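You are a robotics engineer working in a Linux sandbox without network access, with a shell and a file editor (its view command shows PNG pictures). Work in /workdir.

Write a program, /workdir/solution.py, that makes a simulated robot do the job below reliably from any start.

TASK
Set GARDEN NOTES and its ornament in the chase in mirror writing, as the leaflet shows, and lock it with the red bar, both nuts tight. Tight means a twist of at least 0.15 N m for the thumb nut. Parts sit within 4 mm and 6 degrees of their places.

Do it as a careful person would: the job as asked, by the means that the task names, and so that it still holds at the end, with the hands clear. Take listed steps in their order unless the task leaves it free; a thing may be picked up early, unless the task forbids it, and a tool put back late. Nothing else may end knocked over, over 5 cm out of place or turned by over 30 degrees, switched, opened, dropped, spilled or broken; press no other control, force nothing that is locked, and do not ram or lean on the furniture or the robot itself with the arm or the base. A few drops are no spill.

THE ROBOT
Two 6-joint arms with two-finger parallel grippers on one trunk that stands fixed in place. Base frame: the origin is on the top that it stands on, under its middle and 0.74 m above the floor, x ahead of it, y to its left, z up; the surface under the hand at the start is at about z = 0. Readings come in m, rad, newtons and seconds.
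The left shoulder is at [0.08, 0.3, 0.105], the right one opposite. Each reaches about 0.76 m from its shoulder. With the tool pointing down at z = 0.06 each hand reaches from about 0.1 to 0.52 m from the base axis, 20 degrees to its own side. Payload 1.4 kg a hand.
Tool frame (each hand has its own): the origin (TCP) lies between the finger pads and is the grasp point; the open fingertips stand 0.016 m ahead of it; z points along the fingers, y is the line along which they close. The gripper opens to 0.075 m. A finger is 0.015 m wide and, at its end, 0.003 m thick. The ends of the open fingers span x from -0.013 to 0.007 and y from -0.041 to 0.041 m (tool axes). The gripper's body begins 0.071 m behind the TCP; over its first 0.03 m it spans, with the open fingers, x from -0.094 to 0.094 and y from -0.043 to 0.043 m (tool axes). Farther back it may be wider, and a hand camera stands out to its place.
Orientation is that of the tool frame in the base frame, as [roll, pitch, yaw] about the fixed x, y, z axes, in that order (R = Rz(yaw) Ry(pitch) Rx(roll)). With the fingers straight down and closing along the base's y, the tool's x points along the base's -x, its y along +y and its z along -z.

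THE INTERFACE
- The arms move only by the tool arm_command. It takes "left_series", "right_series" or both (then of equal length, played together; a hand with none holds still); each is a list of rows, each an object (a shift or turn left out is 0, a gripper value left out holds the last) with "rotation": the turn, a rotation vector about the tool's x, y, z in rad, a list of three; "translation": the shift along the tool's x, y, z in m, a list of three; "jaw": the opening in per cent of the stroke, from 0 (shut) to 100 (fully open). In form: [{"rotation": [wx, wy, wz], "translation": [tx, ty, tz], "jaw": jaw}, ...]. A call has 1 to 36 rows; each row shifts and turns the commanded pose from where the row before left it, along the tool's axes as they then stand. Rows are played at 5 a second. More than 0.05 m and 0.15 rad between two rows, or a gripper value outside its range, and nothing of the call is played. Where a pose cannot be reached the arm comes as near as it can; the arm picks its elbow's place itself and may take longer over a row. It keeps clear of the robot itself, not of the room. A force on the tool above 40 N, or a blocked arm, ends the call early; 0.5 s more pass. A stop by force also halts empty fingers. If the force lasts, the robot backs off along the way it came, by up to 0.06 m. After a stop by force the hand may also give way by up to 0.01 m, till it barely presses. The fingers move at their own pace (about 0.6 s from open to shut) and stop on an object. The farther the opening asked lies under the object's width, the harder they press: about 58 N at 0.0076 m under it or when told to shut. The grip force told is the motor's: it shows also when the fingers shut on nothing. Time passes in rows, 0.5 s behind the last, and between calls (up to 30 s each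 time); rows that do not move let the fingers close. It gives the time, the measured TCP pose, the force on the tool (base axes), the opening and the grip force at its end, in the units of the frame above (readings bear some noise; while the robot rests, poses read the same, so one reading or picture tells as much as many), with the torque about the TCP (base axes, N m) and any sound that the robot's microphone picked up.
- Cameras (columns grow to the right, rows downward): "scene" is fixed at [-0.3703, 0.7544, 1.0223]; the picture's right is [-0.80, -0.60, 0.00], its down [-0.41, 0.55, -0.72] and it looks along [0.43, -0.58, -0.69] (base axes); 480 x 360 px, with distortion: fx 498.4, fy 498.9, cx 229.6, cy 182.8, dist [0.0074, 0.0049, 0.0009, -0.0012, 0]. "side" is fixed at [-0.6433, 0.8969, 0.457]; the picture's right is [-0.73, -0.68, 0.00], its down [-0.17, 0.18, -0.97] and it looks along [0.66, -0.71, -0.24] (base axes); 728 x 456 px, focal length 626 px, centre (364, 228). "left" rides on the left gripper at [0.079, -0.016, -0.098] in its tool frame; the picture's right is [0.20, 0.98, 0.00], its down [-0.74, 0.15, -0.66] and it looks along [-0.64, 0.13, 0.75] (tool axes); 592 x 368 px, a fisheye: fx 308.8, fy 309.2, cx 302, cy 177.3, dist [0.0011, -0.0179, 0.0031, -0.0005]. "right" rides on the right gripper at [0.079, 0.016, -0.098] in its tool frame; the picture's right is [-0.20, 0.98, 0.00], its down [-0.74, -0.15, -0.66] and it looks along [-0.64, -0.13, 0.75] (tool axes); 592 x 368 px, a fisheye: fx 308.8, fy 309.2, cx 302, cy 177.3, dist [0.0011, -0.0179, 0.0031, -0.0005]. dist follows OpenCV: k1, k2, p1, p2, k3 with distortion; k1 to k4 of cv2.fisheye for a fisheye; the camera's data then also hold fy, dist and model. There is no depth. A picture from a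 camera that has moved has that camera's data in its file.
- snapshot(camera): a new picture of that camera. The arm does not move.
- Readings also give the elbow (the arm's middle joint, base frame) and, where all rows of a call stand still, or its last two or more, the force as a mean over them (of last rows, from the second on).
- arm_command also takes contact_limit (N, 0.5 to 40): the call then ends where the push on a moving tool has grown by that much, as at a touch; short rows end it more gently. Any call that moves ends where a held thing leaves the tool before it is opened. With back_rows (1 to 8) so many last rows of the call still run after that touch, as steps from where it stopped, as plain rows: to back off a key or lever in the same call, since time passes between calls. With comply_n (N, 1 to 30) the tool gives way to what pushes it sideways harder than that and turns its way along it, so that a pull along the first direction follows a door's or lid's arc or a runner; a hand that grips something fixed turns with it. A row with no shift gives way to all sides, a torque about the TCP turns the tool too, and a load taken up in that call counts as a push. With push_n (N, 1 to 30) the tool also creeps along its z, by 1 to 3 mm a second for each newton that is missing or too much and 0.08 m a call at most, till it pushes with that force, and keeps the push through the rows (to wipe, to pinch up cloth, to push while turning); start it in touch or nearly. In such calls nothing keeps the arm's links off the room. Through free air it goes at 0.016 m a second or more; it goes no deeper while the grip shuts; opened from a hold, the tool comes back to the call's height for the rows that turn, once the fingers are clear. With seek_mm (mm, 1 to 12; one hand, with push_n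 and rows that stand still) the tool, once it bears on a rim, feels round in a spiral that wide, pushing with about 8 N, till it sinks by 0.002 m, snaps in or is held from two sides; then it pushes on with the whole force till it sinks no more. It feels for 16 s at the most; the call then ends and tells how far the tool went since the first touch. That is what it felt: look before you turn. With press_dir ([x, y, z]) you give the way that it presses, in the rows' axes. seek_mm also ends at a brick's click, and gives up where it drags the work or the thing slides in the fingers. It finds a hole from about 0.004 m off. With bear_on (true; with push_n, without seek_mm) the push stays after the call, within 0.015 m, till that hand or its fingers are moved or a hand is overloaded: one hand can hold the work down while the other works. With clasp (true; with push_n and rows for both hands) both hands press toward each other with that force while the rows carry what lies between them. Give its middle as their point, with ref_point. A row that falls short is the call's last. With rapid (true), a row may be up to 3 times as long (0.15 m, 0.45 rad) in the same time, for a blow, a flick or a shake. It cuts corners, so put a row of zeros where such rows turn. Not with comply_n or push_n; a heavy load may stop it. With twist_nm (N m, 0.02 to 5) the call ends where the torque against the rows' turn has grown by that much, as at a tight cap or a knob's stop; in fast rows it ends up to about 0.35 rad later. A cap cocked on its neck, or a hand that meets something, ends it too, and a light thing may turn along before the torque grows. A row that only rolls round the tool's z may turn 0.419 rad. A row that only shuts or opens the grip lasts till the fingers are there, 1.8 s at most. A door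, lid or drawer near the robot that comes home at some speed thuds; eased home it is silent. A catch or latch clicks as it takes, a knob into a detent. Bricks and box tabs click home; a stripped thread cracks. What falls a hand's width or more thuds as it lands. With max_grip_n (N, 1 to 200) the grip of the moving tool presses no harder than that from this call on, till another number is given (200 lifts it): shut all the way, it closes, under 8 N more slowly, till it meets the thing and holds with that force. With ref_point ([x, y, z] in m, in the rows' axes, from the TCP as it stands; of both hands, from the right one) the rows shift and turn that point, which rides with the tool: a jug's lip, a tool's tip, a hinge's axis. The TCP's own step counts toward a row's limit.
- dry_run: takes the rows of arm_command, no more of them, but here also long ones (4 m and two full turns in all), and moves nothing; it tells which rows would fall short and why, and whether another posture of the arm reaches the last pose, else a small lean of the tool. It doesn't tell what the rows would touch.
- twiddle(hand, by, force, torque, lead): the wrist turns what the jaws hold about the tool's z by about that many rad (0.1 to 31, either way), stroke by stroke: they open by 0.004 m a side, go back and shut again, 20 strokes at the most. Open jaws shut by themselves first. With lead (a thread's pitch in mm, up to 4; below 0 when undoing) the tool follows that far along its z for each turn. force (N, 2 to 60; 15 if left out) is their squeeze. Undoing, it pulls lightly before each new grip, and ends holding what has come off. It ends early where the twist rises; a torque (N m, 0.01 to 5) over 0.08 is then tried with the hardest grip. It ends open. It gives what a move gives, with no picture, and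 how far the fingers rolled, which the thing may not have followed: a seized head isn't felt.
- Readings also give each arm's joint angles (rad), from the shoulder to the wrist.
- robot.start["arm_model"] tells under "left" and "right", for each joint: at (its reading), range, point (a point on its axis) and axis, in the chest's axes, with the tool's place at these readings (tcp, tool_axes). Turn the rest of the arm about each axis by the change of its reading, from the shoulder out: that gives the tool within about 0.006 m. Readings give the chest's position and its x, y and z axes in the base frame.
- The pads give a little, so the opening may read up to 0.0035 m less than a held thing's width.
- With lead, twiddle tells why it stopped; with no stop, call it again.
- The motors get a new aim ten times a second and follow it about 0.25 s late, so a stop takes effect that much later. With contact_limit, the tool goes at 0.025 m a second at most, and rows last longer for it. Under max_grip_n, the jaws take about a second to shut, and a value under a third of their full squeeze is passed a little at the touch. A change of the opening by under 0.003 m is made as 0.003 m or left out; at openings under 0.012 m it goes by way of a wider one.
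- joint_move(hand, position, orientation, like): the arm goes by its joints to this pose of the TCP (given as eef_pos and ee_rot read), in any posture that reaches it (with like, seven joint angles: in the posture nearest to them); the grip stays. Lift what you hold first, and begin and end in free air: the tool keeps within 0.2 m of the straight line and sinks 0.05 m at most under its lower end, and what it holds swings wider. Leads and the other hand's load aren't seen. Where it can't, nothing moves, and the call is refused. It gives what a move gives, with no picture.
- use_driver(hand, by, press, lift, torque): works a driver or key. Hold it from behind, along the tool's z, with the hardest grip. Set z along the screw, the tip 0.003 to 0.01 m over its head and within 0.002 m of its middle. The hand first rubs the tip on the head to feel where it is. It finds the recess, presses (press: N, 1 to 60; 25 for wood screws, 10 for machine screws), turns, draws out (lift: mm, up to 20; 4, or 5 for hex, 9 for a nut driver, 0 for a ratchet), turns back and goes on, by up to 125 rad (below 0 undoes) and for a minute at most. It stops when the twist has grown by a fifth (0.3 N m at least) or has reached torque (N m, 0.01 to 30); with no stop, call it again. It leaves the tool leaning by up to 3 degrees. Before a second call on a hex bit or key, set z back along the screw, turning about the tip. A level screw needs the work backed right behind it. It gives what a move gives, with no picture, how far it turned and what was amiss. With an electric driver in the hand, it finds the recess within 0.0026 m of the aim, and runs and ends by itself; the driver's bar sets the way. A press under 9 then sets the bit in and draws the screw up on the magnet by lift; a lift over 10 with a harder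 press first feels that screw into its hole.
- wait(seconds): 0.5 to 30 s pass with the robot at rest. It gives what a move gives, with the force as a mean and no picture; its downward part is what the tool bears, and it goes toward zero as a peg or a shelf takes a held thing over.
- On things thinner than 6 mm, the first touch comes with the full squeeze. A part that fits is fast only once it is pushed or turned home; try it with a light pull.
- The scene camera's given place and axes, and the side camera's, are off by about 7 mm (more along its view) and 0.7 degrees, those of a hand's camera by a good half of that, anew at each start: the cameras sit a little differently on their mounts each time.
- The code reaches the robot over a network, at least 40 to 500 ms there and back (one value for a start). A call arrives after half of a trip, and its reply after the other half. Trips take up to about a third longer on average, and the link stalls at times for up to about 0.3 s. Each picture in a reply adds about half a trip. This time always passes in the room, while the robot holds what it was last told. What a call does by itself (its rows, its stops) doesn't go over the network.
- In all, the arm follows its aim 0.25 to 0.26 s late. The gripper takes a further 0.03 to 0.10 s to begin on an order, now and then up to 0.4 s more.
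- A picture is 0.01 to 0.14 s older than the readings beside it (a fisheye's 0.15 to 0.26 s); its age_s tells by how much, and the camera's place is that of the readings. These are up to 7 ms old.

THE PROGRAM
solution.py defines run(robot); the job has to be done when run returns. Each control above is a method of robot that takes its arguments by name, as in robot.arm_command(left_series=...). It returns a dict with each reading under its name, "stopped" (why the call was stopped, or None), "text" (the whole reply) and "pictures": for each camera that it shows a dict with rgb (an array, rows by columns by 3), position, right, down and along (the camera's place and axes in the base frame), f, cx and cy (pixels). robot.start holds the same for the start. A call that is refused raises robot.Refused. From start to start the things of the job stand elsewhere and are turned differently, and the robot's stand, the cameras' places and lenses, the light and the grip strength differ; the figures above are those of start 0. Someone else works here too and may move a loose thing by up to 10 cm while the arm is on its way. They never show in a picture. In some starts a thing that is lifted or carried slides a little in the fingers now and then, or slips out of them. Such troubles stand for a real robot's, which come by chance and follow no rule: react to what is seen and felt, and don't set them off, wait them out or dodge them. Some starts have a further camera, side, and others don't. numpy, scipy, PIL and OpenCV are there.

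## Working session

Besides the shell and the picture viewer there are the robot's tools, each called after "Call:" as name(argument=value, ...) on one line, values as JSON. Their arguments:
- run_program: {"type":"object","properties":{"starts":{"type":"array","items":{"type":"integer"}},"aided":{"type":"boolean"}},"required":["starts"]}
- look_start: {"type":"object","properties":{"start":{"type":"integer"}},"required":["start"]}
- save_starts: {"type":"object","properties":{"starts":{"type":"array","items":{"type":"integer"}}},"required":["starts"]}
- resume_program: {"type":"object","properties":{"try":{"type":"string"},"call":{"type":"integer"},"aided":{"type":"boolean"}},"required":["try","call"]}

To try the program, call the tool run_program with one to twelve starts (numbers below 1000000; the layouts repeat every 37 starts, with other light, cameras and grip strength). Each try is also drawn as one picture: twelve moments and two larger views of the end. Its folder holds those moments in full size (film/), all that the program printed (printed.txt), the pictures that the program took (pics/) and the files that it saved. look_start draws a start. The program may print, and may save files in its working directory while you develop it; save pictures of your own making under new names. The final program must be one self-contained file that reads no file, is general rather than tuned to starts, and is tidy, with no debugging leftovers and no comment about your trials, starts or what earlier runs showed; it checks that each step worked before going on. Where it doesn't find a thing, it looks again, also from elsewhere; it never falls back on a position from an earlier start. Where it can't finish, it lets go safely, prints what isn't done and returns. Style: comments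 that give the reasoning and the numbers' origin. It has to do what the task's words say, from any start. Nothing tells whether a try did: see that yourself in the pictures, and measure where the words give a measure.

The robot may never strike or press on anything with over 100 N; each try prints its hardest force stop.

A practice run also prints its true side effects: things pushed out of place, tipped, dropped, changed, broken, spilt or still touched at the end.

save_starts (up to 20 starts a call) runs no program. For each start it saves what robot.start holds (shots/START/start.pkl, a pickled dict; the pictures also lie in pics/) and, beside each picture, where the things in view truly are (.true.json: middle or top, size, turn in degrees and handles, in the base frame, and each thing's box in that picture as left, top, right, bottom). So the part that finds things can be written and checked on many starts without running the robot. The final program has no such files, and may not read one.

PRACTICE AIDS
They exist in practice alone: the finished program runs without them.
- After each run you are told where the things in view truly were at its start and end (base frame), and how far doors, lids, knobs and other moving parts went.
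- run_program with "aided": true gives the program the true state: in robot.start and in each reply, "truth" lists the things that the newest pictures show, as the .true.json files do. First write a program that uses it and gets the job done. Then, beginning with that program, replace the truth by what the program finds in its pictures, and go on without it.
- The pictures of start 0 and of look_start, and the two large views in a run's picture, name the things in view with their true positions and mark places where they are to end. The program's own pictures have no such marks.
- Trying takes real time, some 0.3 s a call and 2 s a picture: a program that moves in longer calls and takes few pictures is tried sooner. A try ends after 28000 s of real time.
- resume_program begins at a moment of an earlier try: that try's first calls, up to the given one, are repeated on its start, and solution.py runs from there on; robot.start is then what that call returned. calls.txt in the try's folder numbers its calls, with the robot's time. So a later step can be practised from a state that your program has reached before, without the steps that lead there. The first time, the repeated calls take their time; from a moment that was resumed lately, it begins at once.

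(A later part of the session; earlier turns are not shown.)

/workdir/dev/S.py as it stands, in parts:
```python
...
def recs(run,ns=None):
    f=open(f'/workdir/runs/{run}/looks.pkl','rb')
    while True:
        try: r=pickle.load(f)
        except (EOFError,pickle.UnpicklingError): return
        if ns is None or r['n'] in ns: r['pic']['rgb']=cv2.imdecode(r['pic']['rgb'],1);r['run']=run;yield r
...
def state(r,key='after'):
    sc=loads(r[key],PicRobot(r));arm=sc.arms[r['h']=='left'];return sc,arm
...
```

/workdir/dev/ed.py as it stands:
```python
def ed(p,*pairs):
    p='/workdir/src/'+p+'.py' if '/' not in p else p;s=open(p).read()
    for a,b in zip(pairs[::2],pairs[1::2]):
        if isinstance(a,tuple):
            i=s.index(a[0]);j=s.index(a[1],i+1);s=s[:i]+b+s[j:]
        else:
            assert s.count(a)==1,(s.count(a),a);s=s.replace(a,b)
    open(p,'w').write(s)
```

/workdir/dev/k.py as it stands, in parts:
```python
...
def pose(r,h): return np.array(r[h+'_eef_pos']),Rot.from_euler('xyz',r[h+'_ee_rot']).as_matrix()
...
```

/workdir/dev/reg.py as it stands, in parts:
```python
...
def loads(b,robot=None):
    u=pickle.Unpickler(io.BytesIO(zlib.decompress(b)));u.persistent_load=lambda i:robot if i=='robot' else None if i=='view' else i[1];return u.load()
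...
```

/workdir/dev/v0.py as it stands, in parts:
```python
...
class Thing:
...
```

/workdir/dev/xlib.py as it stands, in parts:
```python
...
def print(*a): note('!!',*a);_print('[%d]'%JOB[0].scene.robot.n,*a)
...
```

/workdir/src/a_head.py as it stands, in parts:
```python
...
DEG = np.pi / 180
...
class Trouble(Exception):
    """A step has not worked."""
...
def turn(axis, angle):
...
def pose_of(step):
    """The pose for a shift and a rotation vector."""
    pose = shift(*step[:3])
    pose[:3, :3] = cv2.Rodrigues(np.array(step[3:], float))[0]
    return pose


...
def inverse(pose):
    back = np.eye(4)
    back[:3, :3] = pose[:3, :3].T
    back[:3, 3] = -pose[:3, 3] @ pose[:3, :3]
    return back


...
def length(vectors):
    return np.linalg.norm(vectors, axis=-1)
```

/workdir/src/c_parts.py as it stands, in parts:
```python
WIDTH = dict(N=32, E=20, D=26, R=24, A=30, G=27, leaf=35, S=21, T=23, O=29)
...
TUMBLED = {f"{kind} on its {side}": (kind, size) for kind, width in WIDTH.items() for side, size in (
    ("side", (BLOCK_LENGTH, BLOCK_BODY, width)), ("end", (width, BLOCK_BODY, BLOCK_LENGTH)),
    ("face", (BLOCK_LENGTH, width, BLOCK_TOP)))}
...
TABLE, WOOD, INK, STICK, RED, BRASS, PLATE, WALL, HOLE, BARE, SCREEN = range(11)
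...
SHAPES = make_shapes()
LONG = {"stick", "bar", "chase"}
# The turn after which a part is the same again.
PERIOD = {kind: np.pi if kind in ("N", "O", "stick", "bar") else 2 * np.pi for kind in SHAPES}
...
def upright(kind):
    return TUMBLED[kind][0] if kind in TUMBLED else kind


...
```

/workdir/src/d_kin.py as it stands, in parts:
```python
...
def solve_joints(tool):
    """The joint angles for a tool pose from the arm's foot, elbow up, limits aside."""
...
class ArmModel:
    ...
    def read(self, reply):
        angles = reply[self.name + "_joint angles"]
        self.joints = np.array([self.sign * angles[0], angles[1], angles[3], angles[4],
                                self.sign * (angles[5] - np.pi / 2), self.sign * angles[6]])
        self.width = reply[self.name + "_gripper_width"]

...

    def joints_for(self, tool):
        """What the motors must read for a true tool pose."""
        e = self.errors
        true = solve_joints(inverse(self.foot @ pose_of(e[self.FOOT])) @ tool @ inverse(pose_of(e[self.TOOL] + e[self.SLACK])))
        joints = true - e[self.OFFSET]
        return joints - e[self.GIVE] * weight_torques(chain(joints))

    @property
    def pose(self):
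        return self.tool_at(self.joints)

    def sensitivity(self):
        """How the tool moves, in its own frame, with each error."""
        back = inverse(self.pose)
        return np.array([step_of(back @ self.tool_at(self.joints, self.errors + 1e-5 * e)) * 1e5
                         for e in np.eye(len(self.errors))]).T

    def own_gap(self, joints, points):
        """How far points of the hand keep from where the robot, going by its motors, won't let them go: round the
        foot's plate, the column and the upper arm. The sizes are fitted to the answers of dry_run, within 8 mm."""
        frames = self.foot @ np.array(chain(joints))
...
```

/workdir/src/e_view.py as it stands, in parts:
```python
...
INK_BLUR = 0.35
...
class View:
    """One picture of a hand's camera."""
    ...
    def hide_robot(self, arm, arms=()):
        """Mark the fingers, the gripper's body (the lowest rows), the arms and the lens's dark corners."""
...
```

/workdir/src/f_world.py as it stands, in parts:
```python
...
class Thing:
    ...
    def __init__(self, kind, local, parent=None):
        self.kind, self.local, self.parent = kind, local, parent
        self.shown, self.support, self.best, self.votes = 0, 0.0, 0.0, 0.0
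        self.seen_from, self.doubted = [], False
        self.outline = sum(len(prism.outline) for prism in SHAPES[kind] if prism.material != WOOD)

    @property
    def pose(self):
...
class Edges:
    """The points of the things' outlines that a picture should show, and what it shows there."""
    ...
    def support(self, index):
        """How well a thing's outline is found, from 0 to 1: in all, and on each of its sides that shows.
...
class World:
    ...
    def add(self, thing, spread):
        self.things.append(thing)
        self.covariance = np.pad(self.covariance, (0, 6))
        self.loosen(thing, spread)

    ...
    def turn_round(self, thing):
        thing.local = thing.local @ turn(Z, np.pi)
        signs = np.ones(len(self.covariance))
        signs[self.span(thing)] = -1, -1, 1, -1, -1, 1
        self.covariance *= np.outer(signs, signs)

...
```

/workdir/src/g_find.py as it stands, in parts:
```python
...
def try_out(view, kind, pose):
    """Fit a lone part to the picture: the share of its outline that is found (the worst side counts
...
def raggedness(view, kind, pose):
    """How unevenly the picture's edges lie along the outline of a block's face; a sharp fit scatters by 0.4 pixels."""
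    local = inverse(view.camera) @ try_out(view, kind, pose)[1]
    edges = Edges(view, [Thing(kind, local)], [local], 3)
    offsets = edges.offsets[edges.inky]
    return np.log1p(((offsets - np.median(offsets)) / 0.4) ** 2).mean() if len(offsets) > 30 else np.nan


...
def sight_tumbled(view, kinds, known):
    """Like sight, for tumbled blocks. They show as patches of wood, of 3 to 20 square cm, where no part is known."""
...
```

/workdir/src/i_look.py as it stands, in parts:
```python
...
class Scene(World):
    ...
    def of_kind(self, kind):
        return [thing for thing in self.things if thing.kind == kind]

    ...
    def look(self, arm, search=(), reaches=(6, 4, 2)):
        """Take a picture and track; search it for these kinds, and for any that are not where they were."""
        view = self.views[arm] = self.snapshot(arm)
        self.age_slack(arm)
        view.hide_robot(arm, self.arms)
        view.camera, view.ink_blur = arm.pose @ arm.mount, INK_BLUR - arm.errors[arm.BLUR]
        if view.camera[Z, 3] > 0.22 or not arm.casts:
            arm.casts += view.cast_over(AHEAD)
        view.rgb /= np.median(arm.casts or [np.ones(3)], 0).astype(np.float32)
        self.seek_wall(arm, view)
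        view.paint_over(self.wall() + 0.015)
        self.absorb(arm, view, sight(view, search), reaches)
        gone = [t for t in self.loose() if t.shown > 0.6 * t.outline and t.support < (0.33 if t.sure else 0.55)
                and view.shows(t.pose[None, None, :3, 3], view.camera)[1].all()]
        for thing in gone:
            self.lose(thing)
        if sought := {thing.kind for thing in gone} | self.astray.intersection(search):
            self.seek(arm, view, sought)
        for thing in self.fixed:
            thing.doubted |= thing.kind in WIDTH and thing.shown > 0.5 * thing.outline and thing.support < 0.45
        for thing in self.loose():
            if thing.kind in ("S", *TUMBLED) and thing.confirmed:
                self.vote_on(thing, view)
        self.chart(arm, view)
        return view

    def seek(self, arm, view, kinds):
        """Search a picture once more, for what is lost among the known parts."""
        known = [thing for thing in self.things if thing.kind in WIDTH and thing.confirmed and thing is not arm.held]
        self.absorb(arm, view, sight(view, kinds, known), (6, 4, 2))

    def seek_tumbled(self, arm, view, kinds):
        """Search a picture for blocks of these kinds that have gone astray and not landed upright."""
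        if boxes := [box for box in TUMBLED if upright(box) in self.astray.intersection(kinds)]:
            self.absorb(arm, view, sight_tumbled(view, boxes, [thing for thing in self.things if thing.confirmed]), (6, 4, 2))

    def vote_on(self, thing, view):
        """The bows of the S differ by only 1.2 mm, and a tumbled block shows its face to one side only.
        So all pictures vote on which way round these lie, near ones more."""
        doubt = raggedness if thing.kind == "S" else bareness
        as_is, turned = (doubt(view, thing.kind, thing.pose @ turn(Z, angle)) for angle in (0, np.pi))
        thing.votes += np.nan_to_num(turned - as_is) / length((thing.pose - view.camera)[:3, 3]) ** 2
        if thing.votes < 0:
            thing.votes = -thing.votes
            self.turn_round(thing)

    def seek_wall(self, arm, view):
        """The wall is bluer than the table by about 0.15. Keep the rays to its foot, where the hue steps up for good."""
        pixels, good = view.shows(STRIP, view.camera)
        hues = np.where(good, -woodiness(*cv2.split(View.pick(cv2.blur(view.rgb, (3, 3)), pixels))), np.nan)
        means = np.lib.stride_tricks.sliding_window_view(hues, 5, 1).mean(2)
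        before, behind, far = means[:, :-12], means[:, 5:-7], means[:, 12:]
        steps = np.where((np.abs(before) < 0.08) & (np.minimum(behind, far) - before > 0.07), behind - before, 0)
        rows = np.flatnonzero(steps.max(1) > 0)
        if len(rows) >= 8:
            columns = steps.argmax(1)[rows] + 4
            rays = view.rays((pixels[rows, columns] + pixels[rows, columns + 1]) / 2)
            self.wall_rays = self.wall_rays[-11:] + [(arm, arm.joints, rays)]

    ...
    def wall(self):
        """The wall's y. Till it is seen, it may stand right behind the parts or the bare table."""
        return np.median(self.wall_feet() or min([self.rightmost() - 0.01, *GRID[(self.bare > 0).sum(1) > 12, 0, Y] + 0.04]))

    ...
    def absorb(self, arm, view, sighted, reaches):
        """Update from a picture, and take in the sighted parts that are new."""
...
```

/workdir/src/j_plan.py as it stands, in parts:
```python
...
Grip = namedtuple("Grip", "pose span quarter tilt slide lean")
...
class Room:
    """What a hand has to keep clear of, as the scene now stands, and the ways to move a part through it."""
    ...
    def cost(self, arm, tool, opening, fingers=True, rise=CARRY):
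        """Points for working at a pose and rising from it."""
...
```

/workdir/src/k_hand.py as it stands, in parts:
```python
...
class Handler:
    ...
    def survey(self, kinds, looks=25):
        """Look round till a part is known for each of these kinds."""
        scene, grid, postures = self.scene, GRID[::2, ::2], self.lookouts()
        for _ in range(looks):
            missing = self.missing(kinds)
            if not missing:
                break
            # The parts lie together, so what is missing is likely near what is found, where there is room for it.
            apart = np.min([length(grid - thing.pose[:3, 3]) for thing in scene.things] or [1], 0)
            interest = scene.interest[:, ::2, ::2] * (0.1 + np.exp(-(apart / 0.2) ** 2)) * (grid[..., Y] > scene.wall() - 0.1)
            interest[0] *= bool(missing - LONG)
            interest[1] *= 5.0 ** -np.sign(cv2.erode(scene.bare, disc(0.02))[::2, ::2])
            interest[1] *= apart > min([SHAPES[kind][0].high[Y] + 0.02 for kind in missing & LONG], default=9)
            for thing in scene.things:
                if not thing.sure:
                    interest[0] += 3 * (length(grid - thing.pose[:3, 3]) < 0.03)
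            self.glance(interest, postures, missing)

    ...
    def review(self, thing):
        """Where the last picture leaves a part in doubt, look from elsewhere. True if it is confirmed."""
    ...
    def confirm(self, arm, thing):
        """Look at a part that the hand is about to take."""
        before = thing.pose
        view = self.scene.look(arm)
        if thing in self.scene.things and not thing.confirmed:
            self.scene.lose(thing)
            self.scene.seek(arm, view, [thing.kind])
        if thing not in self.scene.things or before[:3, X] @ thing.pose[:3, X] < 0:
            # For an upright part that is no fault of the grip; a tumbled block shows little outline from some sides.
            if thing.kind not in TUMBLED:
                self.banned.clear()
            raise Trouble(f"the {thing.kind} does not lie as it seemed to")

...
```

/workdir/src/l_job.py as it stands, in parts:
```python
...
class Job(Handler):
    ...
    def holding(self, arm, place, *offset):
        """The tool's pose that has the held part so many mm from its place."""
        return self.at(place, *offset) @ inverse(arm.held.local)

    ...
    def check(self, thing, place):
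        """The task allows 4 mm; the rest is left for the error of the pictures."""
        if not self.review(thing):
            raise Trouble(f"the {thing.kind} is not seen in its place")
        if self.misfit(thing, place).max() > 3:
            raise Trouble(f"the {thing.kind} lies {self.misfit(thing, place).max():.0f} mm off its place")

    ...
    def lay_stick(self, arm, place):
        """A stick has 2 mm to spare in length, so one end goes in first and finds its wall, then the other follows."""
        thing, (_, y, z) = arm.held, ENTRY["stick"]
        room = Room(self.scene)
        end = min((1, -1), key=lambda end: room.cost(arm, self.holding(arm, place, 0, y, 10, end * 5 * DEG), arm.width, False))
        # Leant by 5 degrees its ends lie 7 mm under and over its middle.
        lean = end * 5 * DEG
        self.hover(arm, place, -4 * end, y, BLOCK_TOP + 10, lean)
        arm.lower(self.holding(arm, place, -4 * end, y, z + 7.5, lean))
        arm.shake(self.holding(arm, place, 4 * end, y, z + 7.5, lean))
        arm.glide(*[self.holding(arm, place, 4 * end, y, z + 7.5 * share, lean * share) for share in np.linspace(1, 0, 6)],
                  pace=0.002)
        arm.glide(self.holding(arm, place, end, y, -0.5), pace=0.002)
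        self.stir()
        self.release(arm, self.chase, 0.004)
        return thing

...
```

```bash
cd /workdir; cat > /tmp/t.py <<'E'
exec(open('/workdir/dev/S.py').read())
import collections
res=collections.defaultdict(list);seen=set()
for f in sorted(glob.glob('/workdir/runs/02[4-9]*/ck*.pkl')+glob.glob('/workdir/runs/03*/ck*.pkl')):
    try: job,n=loads(open(f,'rb').read(),None)
    except Exception as e: continue
    for a,v in job.scene.views.items():
        key=float(v.rgb.sum())
        if key in seen: continue
        seen.add(key);v.ink_blur=getattr(v,'ink_blur',INK_BLUR)
        for t in job.scene.things:
            d=length((t.pose-v.camera)[:3,3])
            if t.kind not in WIDTH or d>.42: continue
            s=try_out(v,t.kind,t.pose)[0]
            if s<.6: continue
            def sup(kind,pose):
                local=inverse(v.camera)@try_out(v,kind,pose)[1];return Edges(v,[Thing(kind,local)],[local],2).support(0)[0]
            res[t.kind,d<.22].append((sup(t.kind,t.pose),sup(t.kind,t.pose@turn(Z,np.pi)),raggedness(v,t.kind,t.pose@turn(Z,np.pi))-raggedness(v,t.kind,t.pose)))
for k in sorted(res):
    r=np.array(res[k]);print(k,len(r),'own %.2f flipped med %.2f max %.2f | vote med %.2f min %.2f neg %d'%(np.median(r[:,0]),np.median(r[:,1]),r[:,1].max(),np.nanmedian(r[:,2]),np.nanmin(r[:,2]),(r[:,2]<0).sum()))
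E
timeout 560 python /tmp/t.py
```

```text
('A', np.False_) 14 own 0.88 flipped med 0.27 max 0.53 | vote med 1.89 min 1.24 neg 0
('A', np.True_) 60 own 0.87 flipped med 0.28 max 0.39 | vote med 1.82 min 1.02 neg 0
('D', np.False_) 7 own 0.86 flipped med 0.54 max 0.62 | vote med 1.13 min 0.86 neg 0
('D', np.True_) 64 own 0.85 flipped med 0.50 max 0.62 | vote med 1.18 min 0.68 neg 0
('E', np.False_) 31 own 0.83 flipped med 0.67 max 0.85 | vote med 0.51 min -0.00 neg 1
('E', np.True_) 106 own 0.88 flipped med 0.59 max 0.70 | vote med 0.89 min 0.28 neg 0
('G', np.False_) 18 own 0.80 flipped med 0.69 max 0.88 | vote med 0.39 min -0.07 neg 1
('G', np.True_) 32 own 0.81 flipped med 0.58 max 0.66 | vote med 0.85 min 0.36 neg 0
('N', np.False_) 33 own 0.80 flipped med 0.80 max 0.93 | vote med -0.01 min -0.10 neg 20
('N', np.True_) 63 own 0.89 flipped med 0.89 max 0.95 | vote med -0.01 min -0.14 neg 38
('O', np.False_) 7 own 0.83 flipped med 0.85 max 0.94 | vote med -0.05 min -0.07 neg 5
('O', np.True_) 39 own 0.83 flipped med 0.86 max 0.91 | vote med -0.05 min -0.22 neg 22
('R', np.False_) 13 own 0.90 flipped med 0.62 max 0.80 | vote med 1.15 min 0.17 neg 0
('R', np.True_) 71 own 0.86 flipped med 0.46 max 0.65 | vote med 1.30 min 0.49 neg 0
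('S', np.False_) 23 own 0.89 flipped med 0.84 max 0.90 | vote med 0.20 min -0.17 neg 4
('S', np.True_) 48 own 0.85 flipped med 0.76 max 0.87 | vote med 0.32 min -0.14 neg 3
('T', np.False_) 21 own 0.85 flipped med 0.50 max 0.65 | vote med 1.24 min 0.38 neg 0
('T', np.True_) 52 own 0.88 flipped med 0.49 max 0.57 | vote med 1.12 min 0.78 neg 0
('leaf', np.False_) 24 own 0.88 flipped med 0.80 max 0.89 | vote med 0.23 min -0.10 neg 1
('leaf', np.True_) 30 own 0.87 flipped med 0.71 max 0.94 | vote med 0.57 min -0.90 neg 1
```

```bash
cd /workdir; cat > /tmp/t.py <<'E'
exec(open('/workdir/dev/S.py').read())
import collections
res=collections.defaultdict(list);seen=set();t0=time.time()
for f in sorted(glob.glob('/workdir/runs/02[4-9]*/ck*.pkl')+glob.glob('/workdir/runs/03*/ck*.pkl'))[::-1]:
    if time.time()-t0>480: break
    try: job,n=loads(open(f,'rb').read(),None)
    except Exception as e: continue
    for a,v in job.scene.views.items():
        key=float(v.rgb.sum())
        if key in seen: continue
        seen.add(key);v.ink_blur=getattr(v,'ink_blur',INK_BLUR)
        for t in job.scene.things:
            d=length((t.pose-v.camera)[:3,3])
            if t.kind not in WIDTH or d>.42: continue
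            s=try_out(v,t.kind,t.pose)[0]
            if s<.6: continue
            if t.kind in('S','leaf'):
                x=raggedness(v,t.kind,t.pose@turn(Z,np.pi)),raggedness(v,t.kind,t.pose)
                if x[0]<x[1] and d<.22: print(f[14:],a.name,t.kind,'d%.0f share %.2f'%(d*1e3,s),'%.2f %.2f'%x,'chase' if t.parent else '')
            if t.kind in 'ODGRS':
                o=max((try_out(v,k,t.pose@turn(Z,x))[0],k) for k in 'ODGRSE' if k!=t.kind for x in(0,np.pi))
                res[t.kind,bool(d<.22)].append((s-o[0],o[0],o[1]))
for k in sorted(res):
    r=np.array([x[:2] for x in res[k]]);print(k,len(r),'margin med %.2f min %.2f (%s) other max %.2f'%(np.median(r[:,0]),r[:,0].min(),min(res[k])[2],r[:,1].max()))
t=time.time();[raggedness(v,'G',job.scene.of_kind('G')[0].pose) for _ in range(10)];print((time.time()-t)/10)
E
timeout 570 python /tmp/t.py
```

```text
034_start249/ck17.pkl left leaf d188 share 0.63 0.41 1.31 chase
024_start183/ck12.pkl right S d163 share 0.81 0.88 0.91 chase
024_start183/ck10.pkl right S d183 share 0.67 1.15 1.15 chase
024_start158/ck17.pkl right S d208 share 0.78 0.70 0.73 chase
024_start155/ck17.pkl right S d202 share 0.74 0.74 0.89 chase
('D', False) 6 margin med 0.23 min 0.19 (O) other max 0.66
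('D', True) 64 margin med 0.21 min -0.01 (R) other max 0.91
('G', False) 16 margin med 0.05 min -0.09 (O) other max 0.91
('G', True) 32 margin med 0.13 min 0.01 (D) other max 0.74
('O', False) 6 margin med 0.04 min -0.04 (G) other max 0.93
('O', True) 39 margin med 0.17 min -0.05 (D) other max 0.72
('R', False) 12 margin med 0.28 min 0.01 (E) other max 0.79
('R', True) 71 margin med 0.30 min 0.10 (E) other max 0.75
('S', False) 20 margin med 0.27 min 0.11 (E) other max 0.75
('S', True) 48 margin med 0.36 min 0.21 (E) other max 0.56
0.0030231237411499023
```

```bash
cd /workdir; cat > /tmp/t.py <<'E'
exec(open('/workdir/dev/S.py').read())
import collections
res=collections.defaultdict(list);seen=set();t0=time.time()
def ev(v,things,tag):
    for t in things:
        d=length((t.pose-v.camera)[:3,3])
        if t.kind not in ('O','D','G'): continue
        local=inverse(v.camera)@t.pose;e=Edges(v,[Thing(t.kind,local)],[local],2)
        if len(e.pixels)<12 or e.support(0)[0]<.5: continue
        D=np.array([[raggedness(v,k,t.pose@turn(Z,x%PERIOD[k])) for x in(0,np.pi)] for k in 'DGO'])
        if not np.isfinite(D).all(): res[t.kind,'nan'].append((0,'')); continue
        own=D['DGO'.index(t.kind),0];D['DGO'.index(t.kind),:1+(t.kind=='O')]=9
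        res[t.kind,'%d'%(d>.22)+'%d'%(d>.42)+'c'*(t.parent is not None)].append((D.min()-own,tag+'DGO'[D.argmin()//2]))
for f in sorted(glob.glob('/workdir/runs/02[4-9]*/ck*.pkl')+glob.glob('/workdir/runs/03*/ck*.pkl'))[::-1]:
    try: job,n=loads(open(f,'rb').read(),None)
    except Exception as e: continue
    for a,v in job.scene.views.items():
        key=float(v.rgb.sum())
        if key in seen: continue
        seen.add(key);v.ink_blur=getattr(v,'ink_blur',INK_BLUR);ev(v,job.scene.things,f[14:-4]+a.name[0])
Grip.__new__.__defaults__=(0,0)
for f in sorted(glob.glob('/workdir/runs/02[0-9]*/looks.pkl')+glob.glob('/workdir/runs/03*/looks.pkl')):
    run=f.split('/')[-2]
    for r in recs(run):
        try: sc,a=state(r);v=View(r['pic']);v.hide_robot(a,sc.arms);v.camera=a.pose@a.mount
        except Exception: break
        ev(v,[t for t in sc.things if t is not a.held],run+':%d'%r['n'])
for k in sorted(res):
    r=np.array([x[0] for x in res[k]]);print(k,len(r),'margin med %.2f p5 %.2f neg %d'%(np.median(r),np.percentile(r,5),(r<0).sum()),['%.2f %s'%x for x in sorted(res[k])[:2]])
E
timeout 570 python /tmp/t.py
```

```text
('D', '00') 1 margin med 0.37 p5 0.37 neg 0 ['0.37 022_start121:80G']
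('D', '00c') 65 margin med 0.70 p5 0.21 neg 1 ['-0.12 024_start166/ck04rO', '0.13 024_start166/ck13lO']
('D', '10') 78 margin med 0.80 p5 -0.00 neg 4 ['-0.17 022_start133:28G', '-0.09 022_start129:22O']
('D', '10c') 9 margin med 0.56 p5 0.08 neg 0 ['0.07 034_start249/ck12_2rG', '0.10 034_start249/ck12_3rG']
('D', '11') 19 margin med -0.02 p5 -0.27 neg 11 ['-0.49 022_start112:28O', '-0.25 022_start112:56O']
('D', '11c') 1 margin med 0.23 p5 0.23 neg 0 ['0.23 031_start212/ck09_2rG']
('D', 'nan') 23 margin med 0.00 p5 0.00 neg 0 ['0.00 ', '0.00 ']
('G', '00') 8 margin med 0.48 p5 0.33 neg 0 ['0.32 022_start127:116D', '0.35 022_start121:96D']
('G', '00c') 33 margin med 0.42 p5 0.12 neg 0 ['0.06 024_start152/ck16rG', '0.09 034_start253/ck14_1lO']
('G', '10') 122 margin med 0.37 p5 -0.10 neg 14 ['-0.53 022_start125:30D', '-0.29 024_start166/ck05lD']
('G', '10c') 18 margin med 0.18 p5 -0.28 neg 4 ['-0.41 024_start154/ck11lD', '-0.26 024_start158/ck13lD']
('G', '11') 20 margin med -0.02 p5 -0.29 neg 12 ['-0.32 022_start112:56O', '-0.29 024_start151/ck03lD']
('G', '11c') 1 margin med -0.03 p5 -0.03 neg 1 ['-0.03 031_start212/ck09_2rD']
('G', 'nan') 22 margin med 0.00 p5 0.00 neg 0 ['0.00 ', '0.00 ']
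('O', '00') 36 margin med 0.44 p5 0.15 neg 1 ['-0.03 020_start0:136D', '0.11 022_start146:82G']
('O', '00c') 37 margin med 0.47 p5 0.16 neg 0 ['0.03 024_start154/ck14rD', '0.05 024_start166/ck14rD']
('O', '10') 90 margin med 0.47 p5 0.13 neg 2 ['-0.11 024_start151/ck05lG', '-0.10 020_start0:111D']
('O', '10c') 2 margin med -0.31 p5 -0.45 neg 2 ['-0.47 028_start196:484G', '-0.16 024_start170/ck17lG']
('O', '11') 23 margin med 0.21 p5 -0.21 neg 7 ['-0.37 024_start149/ck05lD', '-0.21 024_start155/ck07lG']
('O', 'nan') 10 margin med 0.00 p5 0.00 neg 0 ['0.00 ', '0.00 ']
```

```bash
cd /workdir; cat > /tmp/e.py <<'E'
exec(open('/workdir/dev/ed.py').read())
s=open('/workdir/src/i_look.py').read()
a=s.index('    def vote_on');b=s.index('    def seek_wall')
s=s[:a]+'''    def vote_on(self, thing, view):
        """From afar D, G and O look much alike, and so do most faces either way round: the bows of the S differ by
        only 1.2 mm. A tumbled block shows its face to one side only. So all pictures vote on what a block is and
        which way round it lies, near ones more."""
        doubt = bareness if thing.kind in TUMBLED else raggedness
        kinds = ROUNDED if thing.kind in ROUNDED else [thing.kind]
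        doubts = np.array([[doubt(view, kind, thing.pose @ turn(Z, angle % PERIOD[kind])) for angle in (0, np.pi)]
                           for kind in kinds])
        if np.isfinite(doubts).all():
            thing.doubts = thing.doubts + doubts / length((thing.pose - view.camera)[:3, 3]) ** 2
            # Another kind must lead by 6: a far picture errs by up to 5, and a near one gives about 20.
            best, turned = divmod(np.argmin(thing.doubts + [[6 * (kind != thing.kind)] for kind in kinds]), 2)
            thing.kind = kinds[best]
            if turned:
                thing.doubts = thing.doubts[:, ::-1]
                self.turn_round(thing)

'''+s[b:]
open('/workdir/src/i_look.py','w').write(s)
ed('i_look','''            if thing.kind in ("S", *TUMBLED) and thing.confirmed:''','''            if upright(thing.kind) in WIDTH and thing.confirmed:''',
'''            self.absorb(arm, view, sight_tumbled(view, boxes, [thing for thing in self.things if thing.confirmed]), (6, 4, 2))''',
'''            known = [thing for thing in self.things if thing.confirmed]
            self.absorb(arm, view, sight_tumbled(view, boxes, known), (6, 4, 2))''')
ed('c_parts','''LONG = {"stick", "bar", "chase"}
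''','''LONG, ROUNDED = {"stick", "bar", "chase"}, ["D", "G", "O"]
''')
ed('f_world','''self.shown, self.support, self.best, self.votes = 0, 0.0, 0.0, 0.0''','''self.shown, self.support, self.best, self.doubts = 0, 0.0, 0.0, 0.0''',
'''        self.outline = sum(len(prism.outline) for prism in SHAPES[kind] if prism.material != WOOD)

''','''
    @property
    def outline(self):
        return sum(len(prism.outline) for prism in SHAPES[self.kind] if prism.material != WOOD)

''')
ed('k_hand','''        before = thing.pose
        view = self.scene.look(arm)
''','''        kind, before = thing.kind, thing.pose
        view = self.scene.look(arm)
''','''            self.scene.seek(arm, view, [thing.kind])
        if thing not in self.scene.things or before[:3, X] @ thing.pose[:3, X] < 0:''','''            self.scene.seek(arm, view, [kind])
        if thing not in self.scene.things or thing.kind != kind or before[:3, X] @ thing.pose[:3, X] < 0:''',
'''            if thing.kind not in TUMBLED:
                self.banned.clear()
            raise Trouble(f"the {thing.kind} does not lie as it seemed to")''','''            if kind not in TUMBLED:
                self.banned.clear()
            raise Trouble(f"the {kind} does not lie as it seemed to")''',
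'''            interest = scene.interest[:, ::2, ::2] * (0.1 + np.exp(-(apart / 0.2) ** 2)) * (grid[..., Y] > scene.wall() - 0.1)
''','''            interest = scene.interest[:, ::2, ::2] * (0.1 + np.exp(-(apart / 0.2) ** 2))
            interest *= grid[..., Y] > scene.wall() - 0.1
''')
ed('l_job','''        if not self.review(thing):
            raise Trouble(f"the {thing.kind} is not seen in its place")''','''        if not self.review(thing) or thing.kind != place.kind:
            raise Trouble(f"the {place.kind} is not seen in its place")''',
'''        room = Room(self.scene)
        end = min((1, -1), key=lambda end: room.cost(arm, self.holding(arm, place, 0, y, 10, end * 5 * DEG), arm.width, False))
''','''        cost = Room(self.scene).cost
        end = min((1, -1), key=lambda end: cost(arm, self.holding(arm, place, 0, y, 10, end * 5 * DEG), arm.width, False))
''')
ed('d_kin','''        true = solve_joints(inverse(self.foot @ pose_of(e[self.FOOT])) @ tool @ inverse(pose_of(e[self.TOOL] + e[self.SLACK])))
        joints = true - e[self.OFFSET]
''','''        from_foot = inverse(self.foot @ pose_of(e[self.FOOT])) @ tool
        joints = solve_joints(from_foot @ inverse(pose_of(e[self.TOOL] + e[self.SLACK]))) - e[self.OFFSET]
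''')
E
python /tmp/e.py; grep -n "votes\|doubted" src/*.py dev/xlib.py dev/fake.py dev/x_tumble.py | cut -c1-150; grep -n "DONE" runs/034_start24[49]/log.txt | head -3;  awk '/===== 12/{f=1} /===== 13/{f=0} f' runs/034_start249/log.txt | cut -c1-160 | head -90
```

```text
src/f_world.py:19:        self.seen_from, self.doubted = [], False
src/f_world.py:36:        return self.shown >= 12 and self.support > (0.5 if self.sure and not self.doubted else 0.68)
src/f_world.py:218:                thing.doubted = False
src/i_look.py:78:            thing.doubted |= thing.kind in WIDTH and thing.shown > 0.5 * thing.outline and thing.support < 0.45
src/l_job.py:363:            if thing.doubted or self.misfit(thing, PLACES[index]).max() > 5:
dev/xlib.py:64:    if len(old)>len(self.scene.fixed): t=old[len(self.scene.fixed)];print('AUDIT back to',len(self.scene.fixed),t.kind,t.doubted,self.m
dev/xlib.py:65:Job.audit=audit;Thing.doubted=False
dev/x_tumble.py:25:            t=job.find(kind)[0];note('XFOUND',t.kind,'votes %.1f'%t.votes,'t %.0f'%job.scene.robot.t)
runs/034_start244/log.txt:101:DONE 0 stick [ 0.   0.2  0.  -0.   0.  -0.1] 78/0.97
runs/034_start244/log.txt:123:DONE 1 N [-0.1 -0.9  0.  -0.   0.  -0.2] 117/0.88
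runs/034_start244/log.txt:144:DONE 2 E [-0.1  0.   0.   0.   0.  -0.3] 93/0.90
===== 12 O call 302 t 651 real 1048 moves 859 pics 92 n 53 cpu 57
TAKE O right 1 24  cost 5.8 [ 161.6 -302.2] spot[ 220. -220.]
303 658 l take.travel.park   lag [ 7  2 -6 16 -7 -9] F [ 0 -1  0] M-0.04 w45.8 
304 659 r travel.aims_for.reset_aim joint_move  lag [ 0 -2  0  0  0  0] F [0 0 0] M-0.02 w45.8 
305 663 r take.take.travel   lag [  6   3   3 -11   8  -2] F [ 0 -2  0] M-0.07 w40.9 
306 666 r take.take.shake   lag [-2 -1  2  0  4 -1] F [1 0 0] M-0.05 w40.9 
307 LOOK r take.take.confirm 19    
308 668 r take.take.shake   lag [-7  3  5  4  6  0] F [0 0 0] M0.02 w40.9 
309 LOOK r take.take.confirm 19    
310 671 r take.take.shake   lag [1 6 5 6 5 8] F [ 0 -1 -1] M0.02 w40.9 
311 LOOK r take.take.confirm 19    
312 674 r take.take.shake   lag [0 4 8 6 7 5] F [-1  0  0] M-0.01 w40.9 
313 LOOK r take.take.confirm 19    
314 677 r take.settle.shake   lag [0 4 5 2 6 7] F [ 0 -1  1] M0.01 w40.9 
315 680 r take.settle.shake   lag [-2 10  9  5  9  8] F [0 0 0] M0.00 w40.9 
316 682 r take.settle.shake   lag [-6 11 12  6 11 12] F [2 0 0] M0.04 w40.9 
317 684 r take.settle.shake   lag [-4  6 13 16 12 12] F [1 0 0] M-0.04 w40.9 
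!! O: the right hand stays 6 mm short
318 686 r work.free_hand.rise   lag [ 7 16  7 31  7 19] F [-2  1 -1] M-0.01 w40.9 
===== 12 O call 318 t 686 real 1093 moves 894 pics 100 n 57 cpu 60
TAKE O right 3 32  cost 7.2 [ 161.9 -302.4] spot[ 220. -220.]
319 690 r take.take.travel   lag [ 1 17 14  4 17 25] F [0 0 0] M0.00 w40.9 
320 692 r take.take.shake   lag [ 1 14 18  6 12 17] F [-1 -1 -1] M-0.03 w40.9 
321 LOOK r take.take.confirm 19    
322 695 r take.settle.shake   lag [ 2 19 15  5 11 19] F [0 1 0] M-0.02 w40.9 
323 697 r take.settle.shake   lag [-3 15 17  6 12 16] F [0 0 1] M-0.03 w40.9 
324 700 r take.settle.shake   lag [ 2 15 18  9 11 16] F [ 0 -1  0] M0.02 w40.9 
325 702 r take.settle.shake   lag [ 5  5 18 10 11 19] F [-1 -1  1] M0.00 w40.9 
326 704 r take.lower.descend   lag [-1 18 18 -3 13 23] F [0 0 1] M-0.01 w40.9 
327 706 r take.settle.shake   lag [-8 15 18 12 12 10] F [0 0 0] M-0.01 w40.9 
328 708 r take.settle.shake   lag [-2 16 16 11 12 12] F [0 0 0] M0.01 w40.9 
329 710 r take.settle.shake   lag [-4 15 16 10 12 11] F [-1  0  0] M0.00 w40.9 
330 713 r take.settle.shake   lag [-2 22 15 10 13 12] F [0 2 0] M0.00 w40.9 
331 714 r fetch.take.take   lag [-5 17 15 10 13 12] F [-1  0  1] M-0.01 w27.6 
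332 716 r take.take.rise   lag [ 4 11 11 28  9 13] F [ 1  0 -2] M-0.01 w27.6 
333 724 r put_down.carry.travel   lag [-10 -10  13  -7  22  33] F [2 0 0] M0.03 w27.6 
334 727 r put_down.carry.travel   lag [-21 -21  -1  12  27   8] F [1 0 0] M0.02 w27.6 
335 731 r put_down.lower.descend   lag [-29 -10  14 -22  57 -11] F [ 0  0 -2] M0.00 w27.6 STOP stopped in row 12 (right hand): the force on the tool changed by 
336 732 r lower.descend.reset_aim joint_move  lag [ 0  0  2 -2 -2  0] F [ 0  1 -1] M0.00 w27.6 
337 733 r put_down.release.let_go   lag [ 0  0  2 -2 -2  0] F [0 0 0] M0.00 w40.9 
338 734 r release.let_go.rise   lag [-5  3 -8 13  9  1] F [ 0  0 -1] M0.01 w40.9 
339 LOOK r fetch.put_down.release 19    
TAKE O right 2 0  cost 0.0 [ 213.2 -208.3] 
340 739 r take.take.travel   lag [ 4 -3  4 -8 10 -3] F [2 1 0] M-0.05 w45.8 
341 742 r take.take.shake   lag [ 3 -1  0 -1  3  0] F [-2 -1 -1] M0.00 w45.8 
342 LOOK r take.take.confirm 19 chase:19/0.52   
343 745 r take.take.shake   lag [ 2  4 -1 -1 -1  0] F [-1  0 -1] M0.01 w45.8 
344 LOOK r take.take.confirm 19 chase:20/0.58   
345 748 r take.take.shake   lag [ 0  1  0  1 -1  0] F [-2 -1 -1] M-0.01 w45.8 
346 LOOK r take.take.confirm 19 chase:20/0.60   
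347 750 r take.take.shake   lag [-1 -2  5  0 -2 -2] F [-1  0  0] M0.00 w45.8 
348 LOOK r take.take.confirm 19 chase:18/0.63   
349 754 r take.settle.shake   lag [-6 -1  0  0 -3 -2] F [0 0 0] M0.03 w45.8 
350 754 r take.settle.reset_aim joint_move  lag [0 0 0 0 0 0] F [-1 -1  1] M0.03 w45.8 
351 757 r take.settle.shake   lag [-2 -3  0 -1 -3 -2] F [ 0 -1  0] M0.00 w45.8 
352 758 r take.settle.reset_aim joint_move  lag [0 0 0 0 0 0] F [1 1 0] M0.01 w45.8 
353 760 r take.settle.shake   lag [-2  3  0  0 -3 -2] F [1 1 1] M0.02 w45.8 
354 761 r take.settle.reset_aim joint_move  lag [0 0 0 0 0 0] F [1 2 0] M0.01 w45.8 
355 764 r take.settle.shake   lag [-6 -1  2  0 -3 -2] F [1 0 1] M0.01 w45.8 
356 764 r take.settle.reset_aim joint_move  lag [2 0 0 0 0 0] F [ 0  0 -1] M-0.01 w45.8 
!! O: the right hand stays 6 mm short
357 766 r work.free_hand.rise   lag [ 2  0 -6 10  7  9] F [-1 -1 -2] M0.01 w45.8 
===== 12 O call 357 t 766 real 1212 moves 999 pics 110 n 63 cpu 63
TAKE O right 2 -8  cost 2.3 [ 213.2 -208.3] 
358 770 r take.take.travel   lag [ 0  0  0 -9  5  5] F [2 0 0] M0.02 w45.8 
359 772 r take.take.shake   lag [ 3  0  1 -4  4  2] F [ 0 -1  0] M0.03 w45.8 
360 LOOK r take.take.confirm 19 chase:21/0.69 N:58/0.53 G:48/0.46   
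361 775 r take.take.shake   lag [1 2 0 0 2 0] F [0 0 1] M-0.01 w45.8 
362 LOOK r take.take.confirm 19 chase:22/0.69 N:58/0.58 G:47/0.51   
363 778 r take.take.shake   lag [ 0  4 -3 -1 -1 -4] F [0 0 0] M-0.02 w45.8 
364 LOOK r take.take.confirm 19 chase:22/0.71 N:58/0.58 G:48/0.54   
365 781 r take.take.shake   lag [ 1 -3  1 -2 -1  2] F [0 1 0] M0.00 w45.8 
366 LOOK r take.take.confirm 19 chase:21/0.68 N:56/0.57 G:49/0.52   
367 784 r take.settle.shake   lag [-8  6 -3 -1 -3 -2] F [ 0 -1  0] M0.02 w45.8 
368 785 r take.settle.reset_aim joint_move  lag [0 0 0 0 0 0] F [0 0 1] M0.00 w45.8 
369 788 r take.settle.shake   lag [-5  3 -3 -1 -3 -7] F [ 0  1 -1] M0.01 w45.8 
370 788 r take.settle.reset_aim joint_move  lag [0 0 0 0 0 0] F [0 0 0] M-0.01 w45.8 
371 791 r take.settle.shake   lag [-3  3 -1 -2 -3 -3] F [2 1 1] M-0.01 w45.8 
372 792 r take.settle.reset_aim joint_move  lag [0 0 0 0 0 0] F [0 1 0] M0.01 w45.8 
373 794 r take.settle.shake   lag [-5  3 -1 -1 -3 -3] F [-1  0 -1] M-0.01 w45.8 
374 795 r take.settle.reset_aim joint_move  lag [0 0 1 0 0 0] F [-1 -1  0] M0.03 w45.8 
!! O: the right hand stays 7 mm short
375 796 r work.free_hand.rise   lag [ 3 -2 -2 10  9  8] F [ 0  1 -1] M0.01 w45.8 
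===== 12 O call 375 t 796 real 1258 moves 1037 pics 116 n 67 cpu 66
TAKE O right 2 8  cost 4.5 [ 212.9 -208.3] 
376 801 r take.take.travel   lag [  0   1  -1   8 -10  -7] F [-1  0 -1] M-0.02 w45.8 
377 803 r take.take.shake   lag [-1  2  2 -2 -5  1] F [0 0 0] M0.02 w45.8 
378 LOOK r take.take.confirm 19 chase:17/0.60   
379 806 r take.take.shake   lag [ 6 -1  0  1 -3  1] F [0 0 0] M0.01 w45.8 
380 LOOK r take.take.confirm 19 chase:17/0.63   
```

```bash
cd /workdir; ls; ls runs | tail -20; wc -l src/*.py; cat dev/build.sh
```

```text
__pycache__
dev
keep
pics
runs
shots
solution.py
src
start0
033_start235
033_start236
033_start237
033_start238
033_start239
033_start240
033_start241
033_start242
034_start243
034_start244
034_start245
034_start246
034_start247
034_start248
034_start249
034_start250
034_start251
034_start252
034_start253
034_start254
    82 src/a_head.py
    31 src/b_glyphs.py
   125 src/c_parts.py
   140 src/d_kin.py
   150 src/e_view.py
   223 src/f_world.py
   180 src/g_find.py
   180 src/h_move.py
   233 src/i_look.py
   250 src/j_plan.py
   224 src/k_hand.py
   418 src/l_job.py
  2236 total
#!/bin/bash
# build.sh -> clean solution.py ; build.sh x [python lines] -> with logging
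cd /workdir; cat src/*.py > solution.py
if [ "$1" = x ]; then cat dev/reg.py dev/xlib.py >> solution.py; shift; for l in "$@"; do echo "$l" >> solution.py; done; fi
python3 -m py_compile solution.py && rm -rf __pycache__
```

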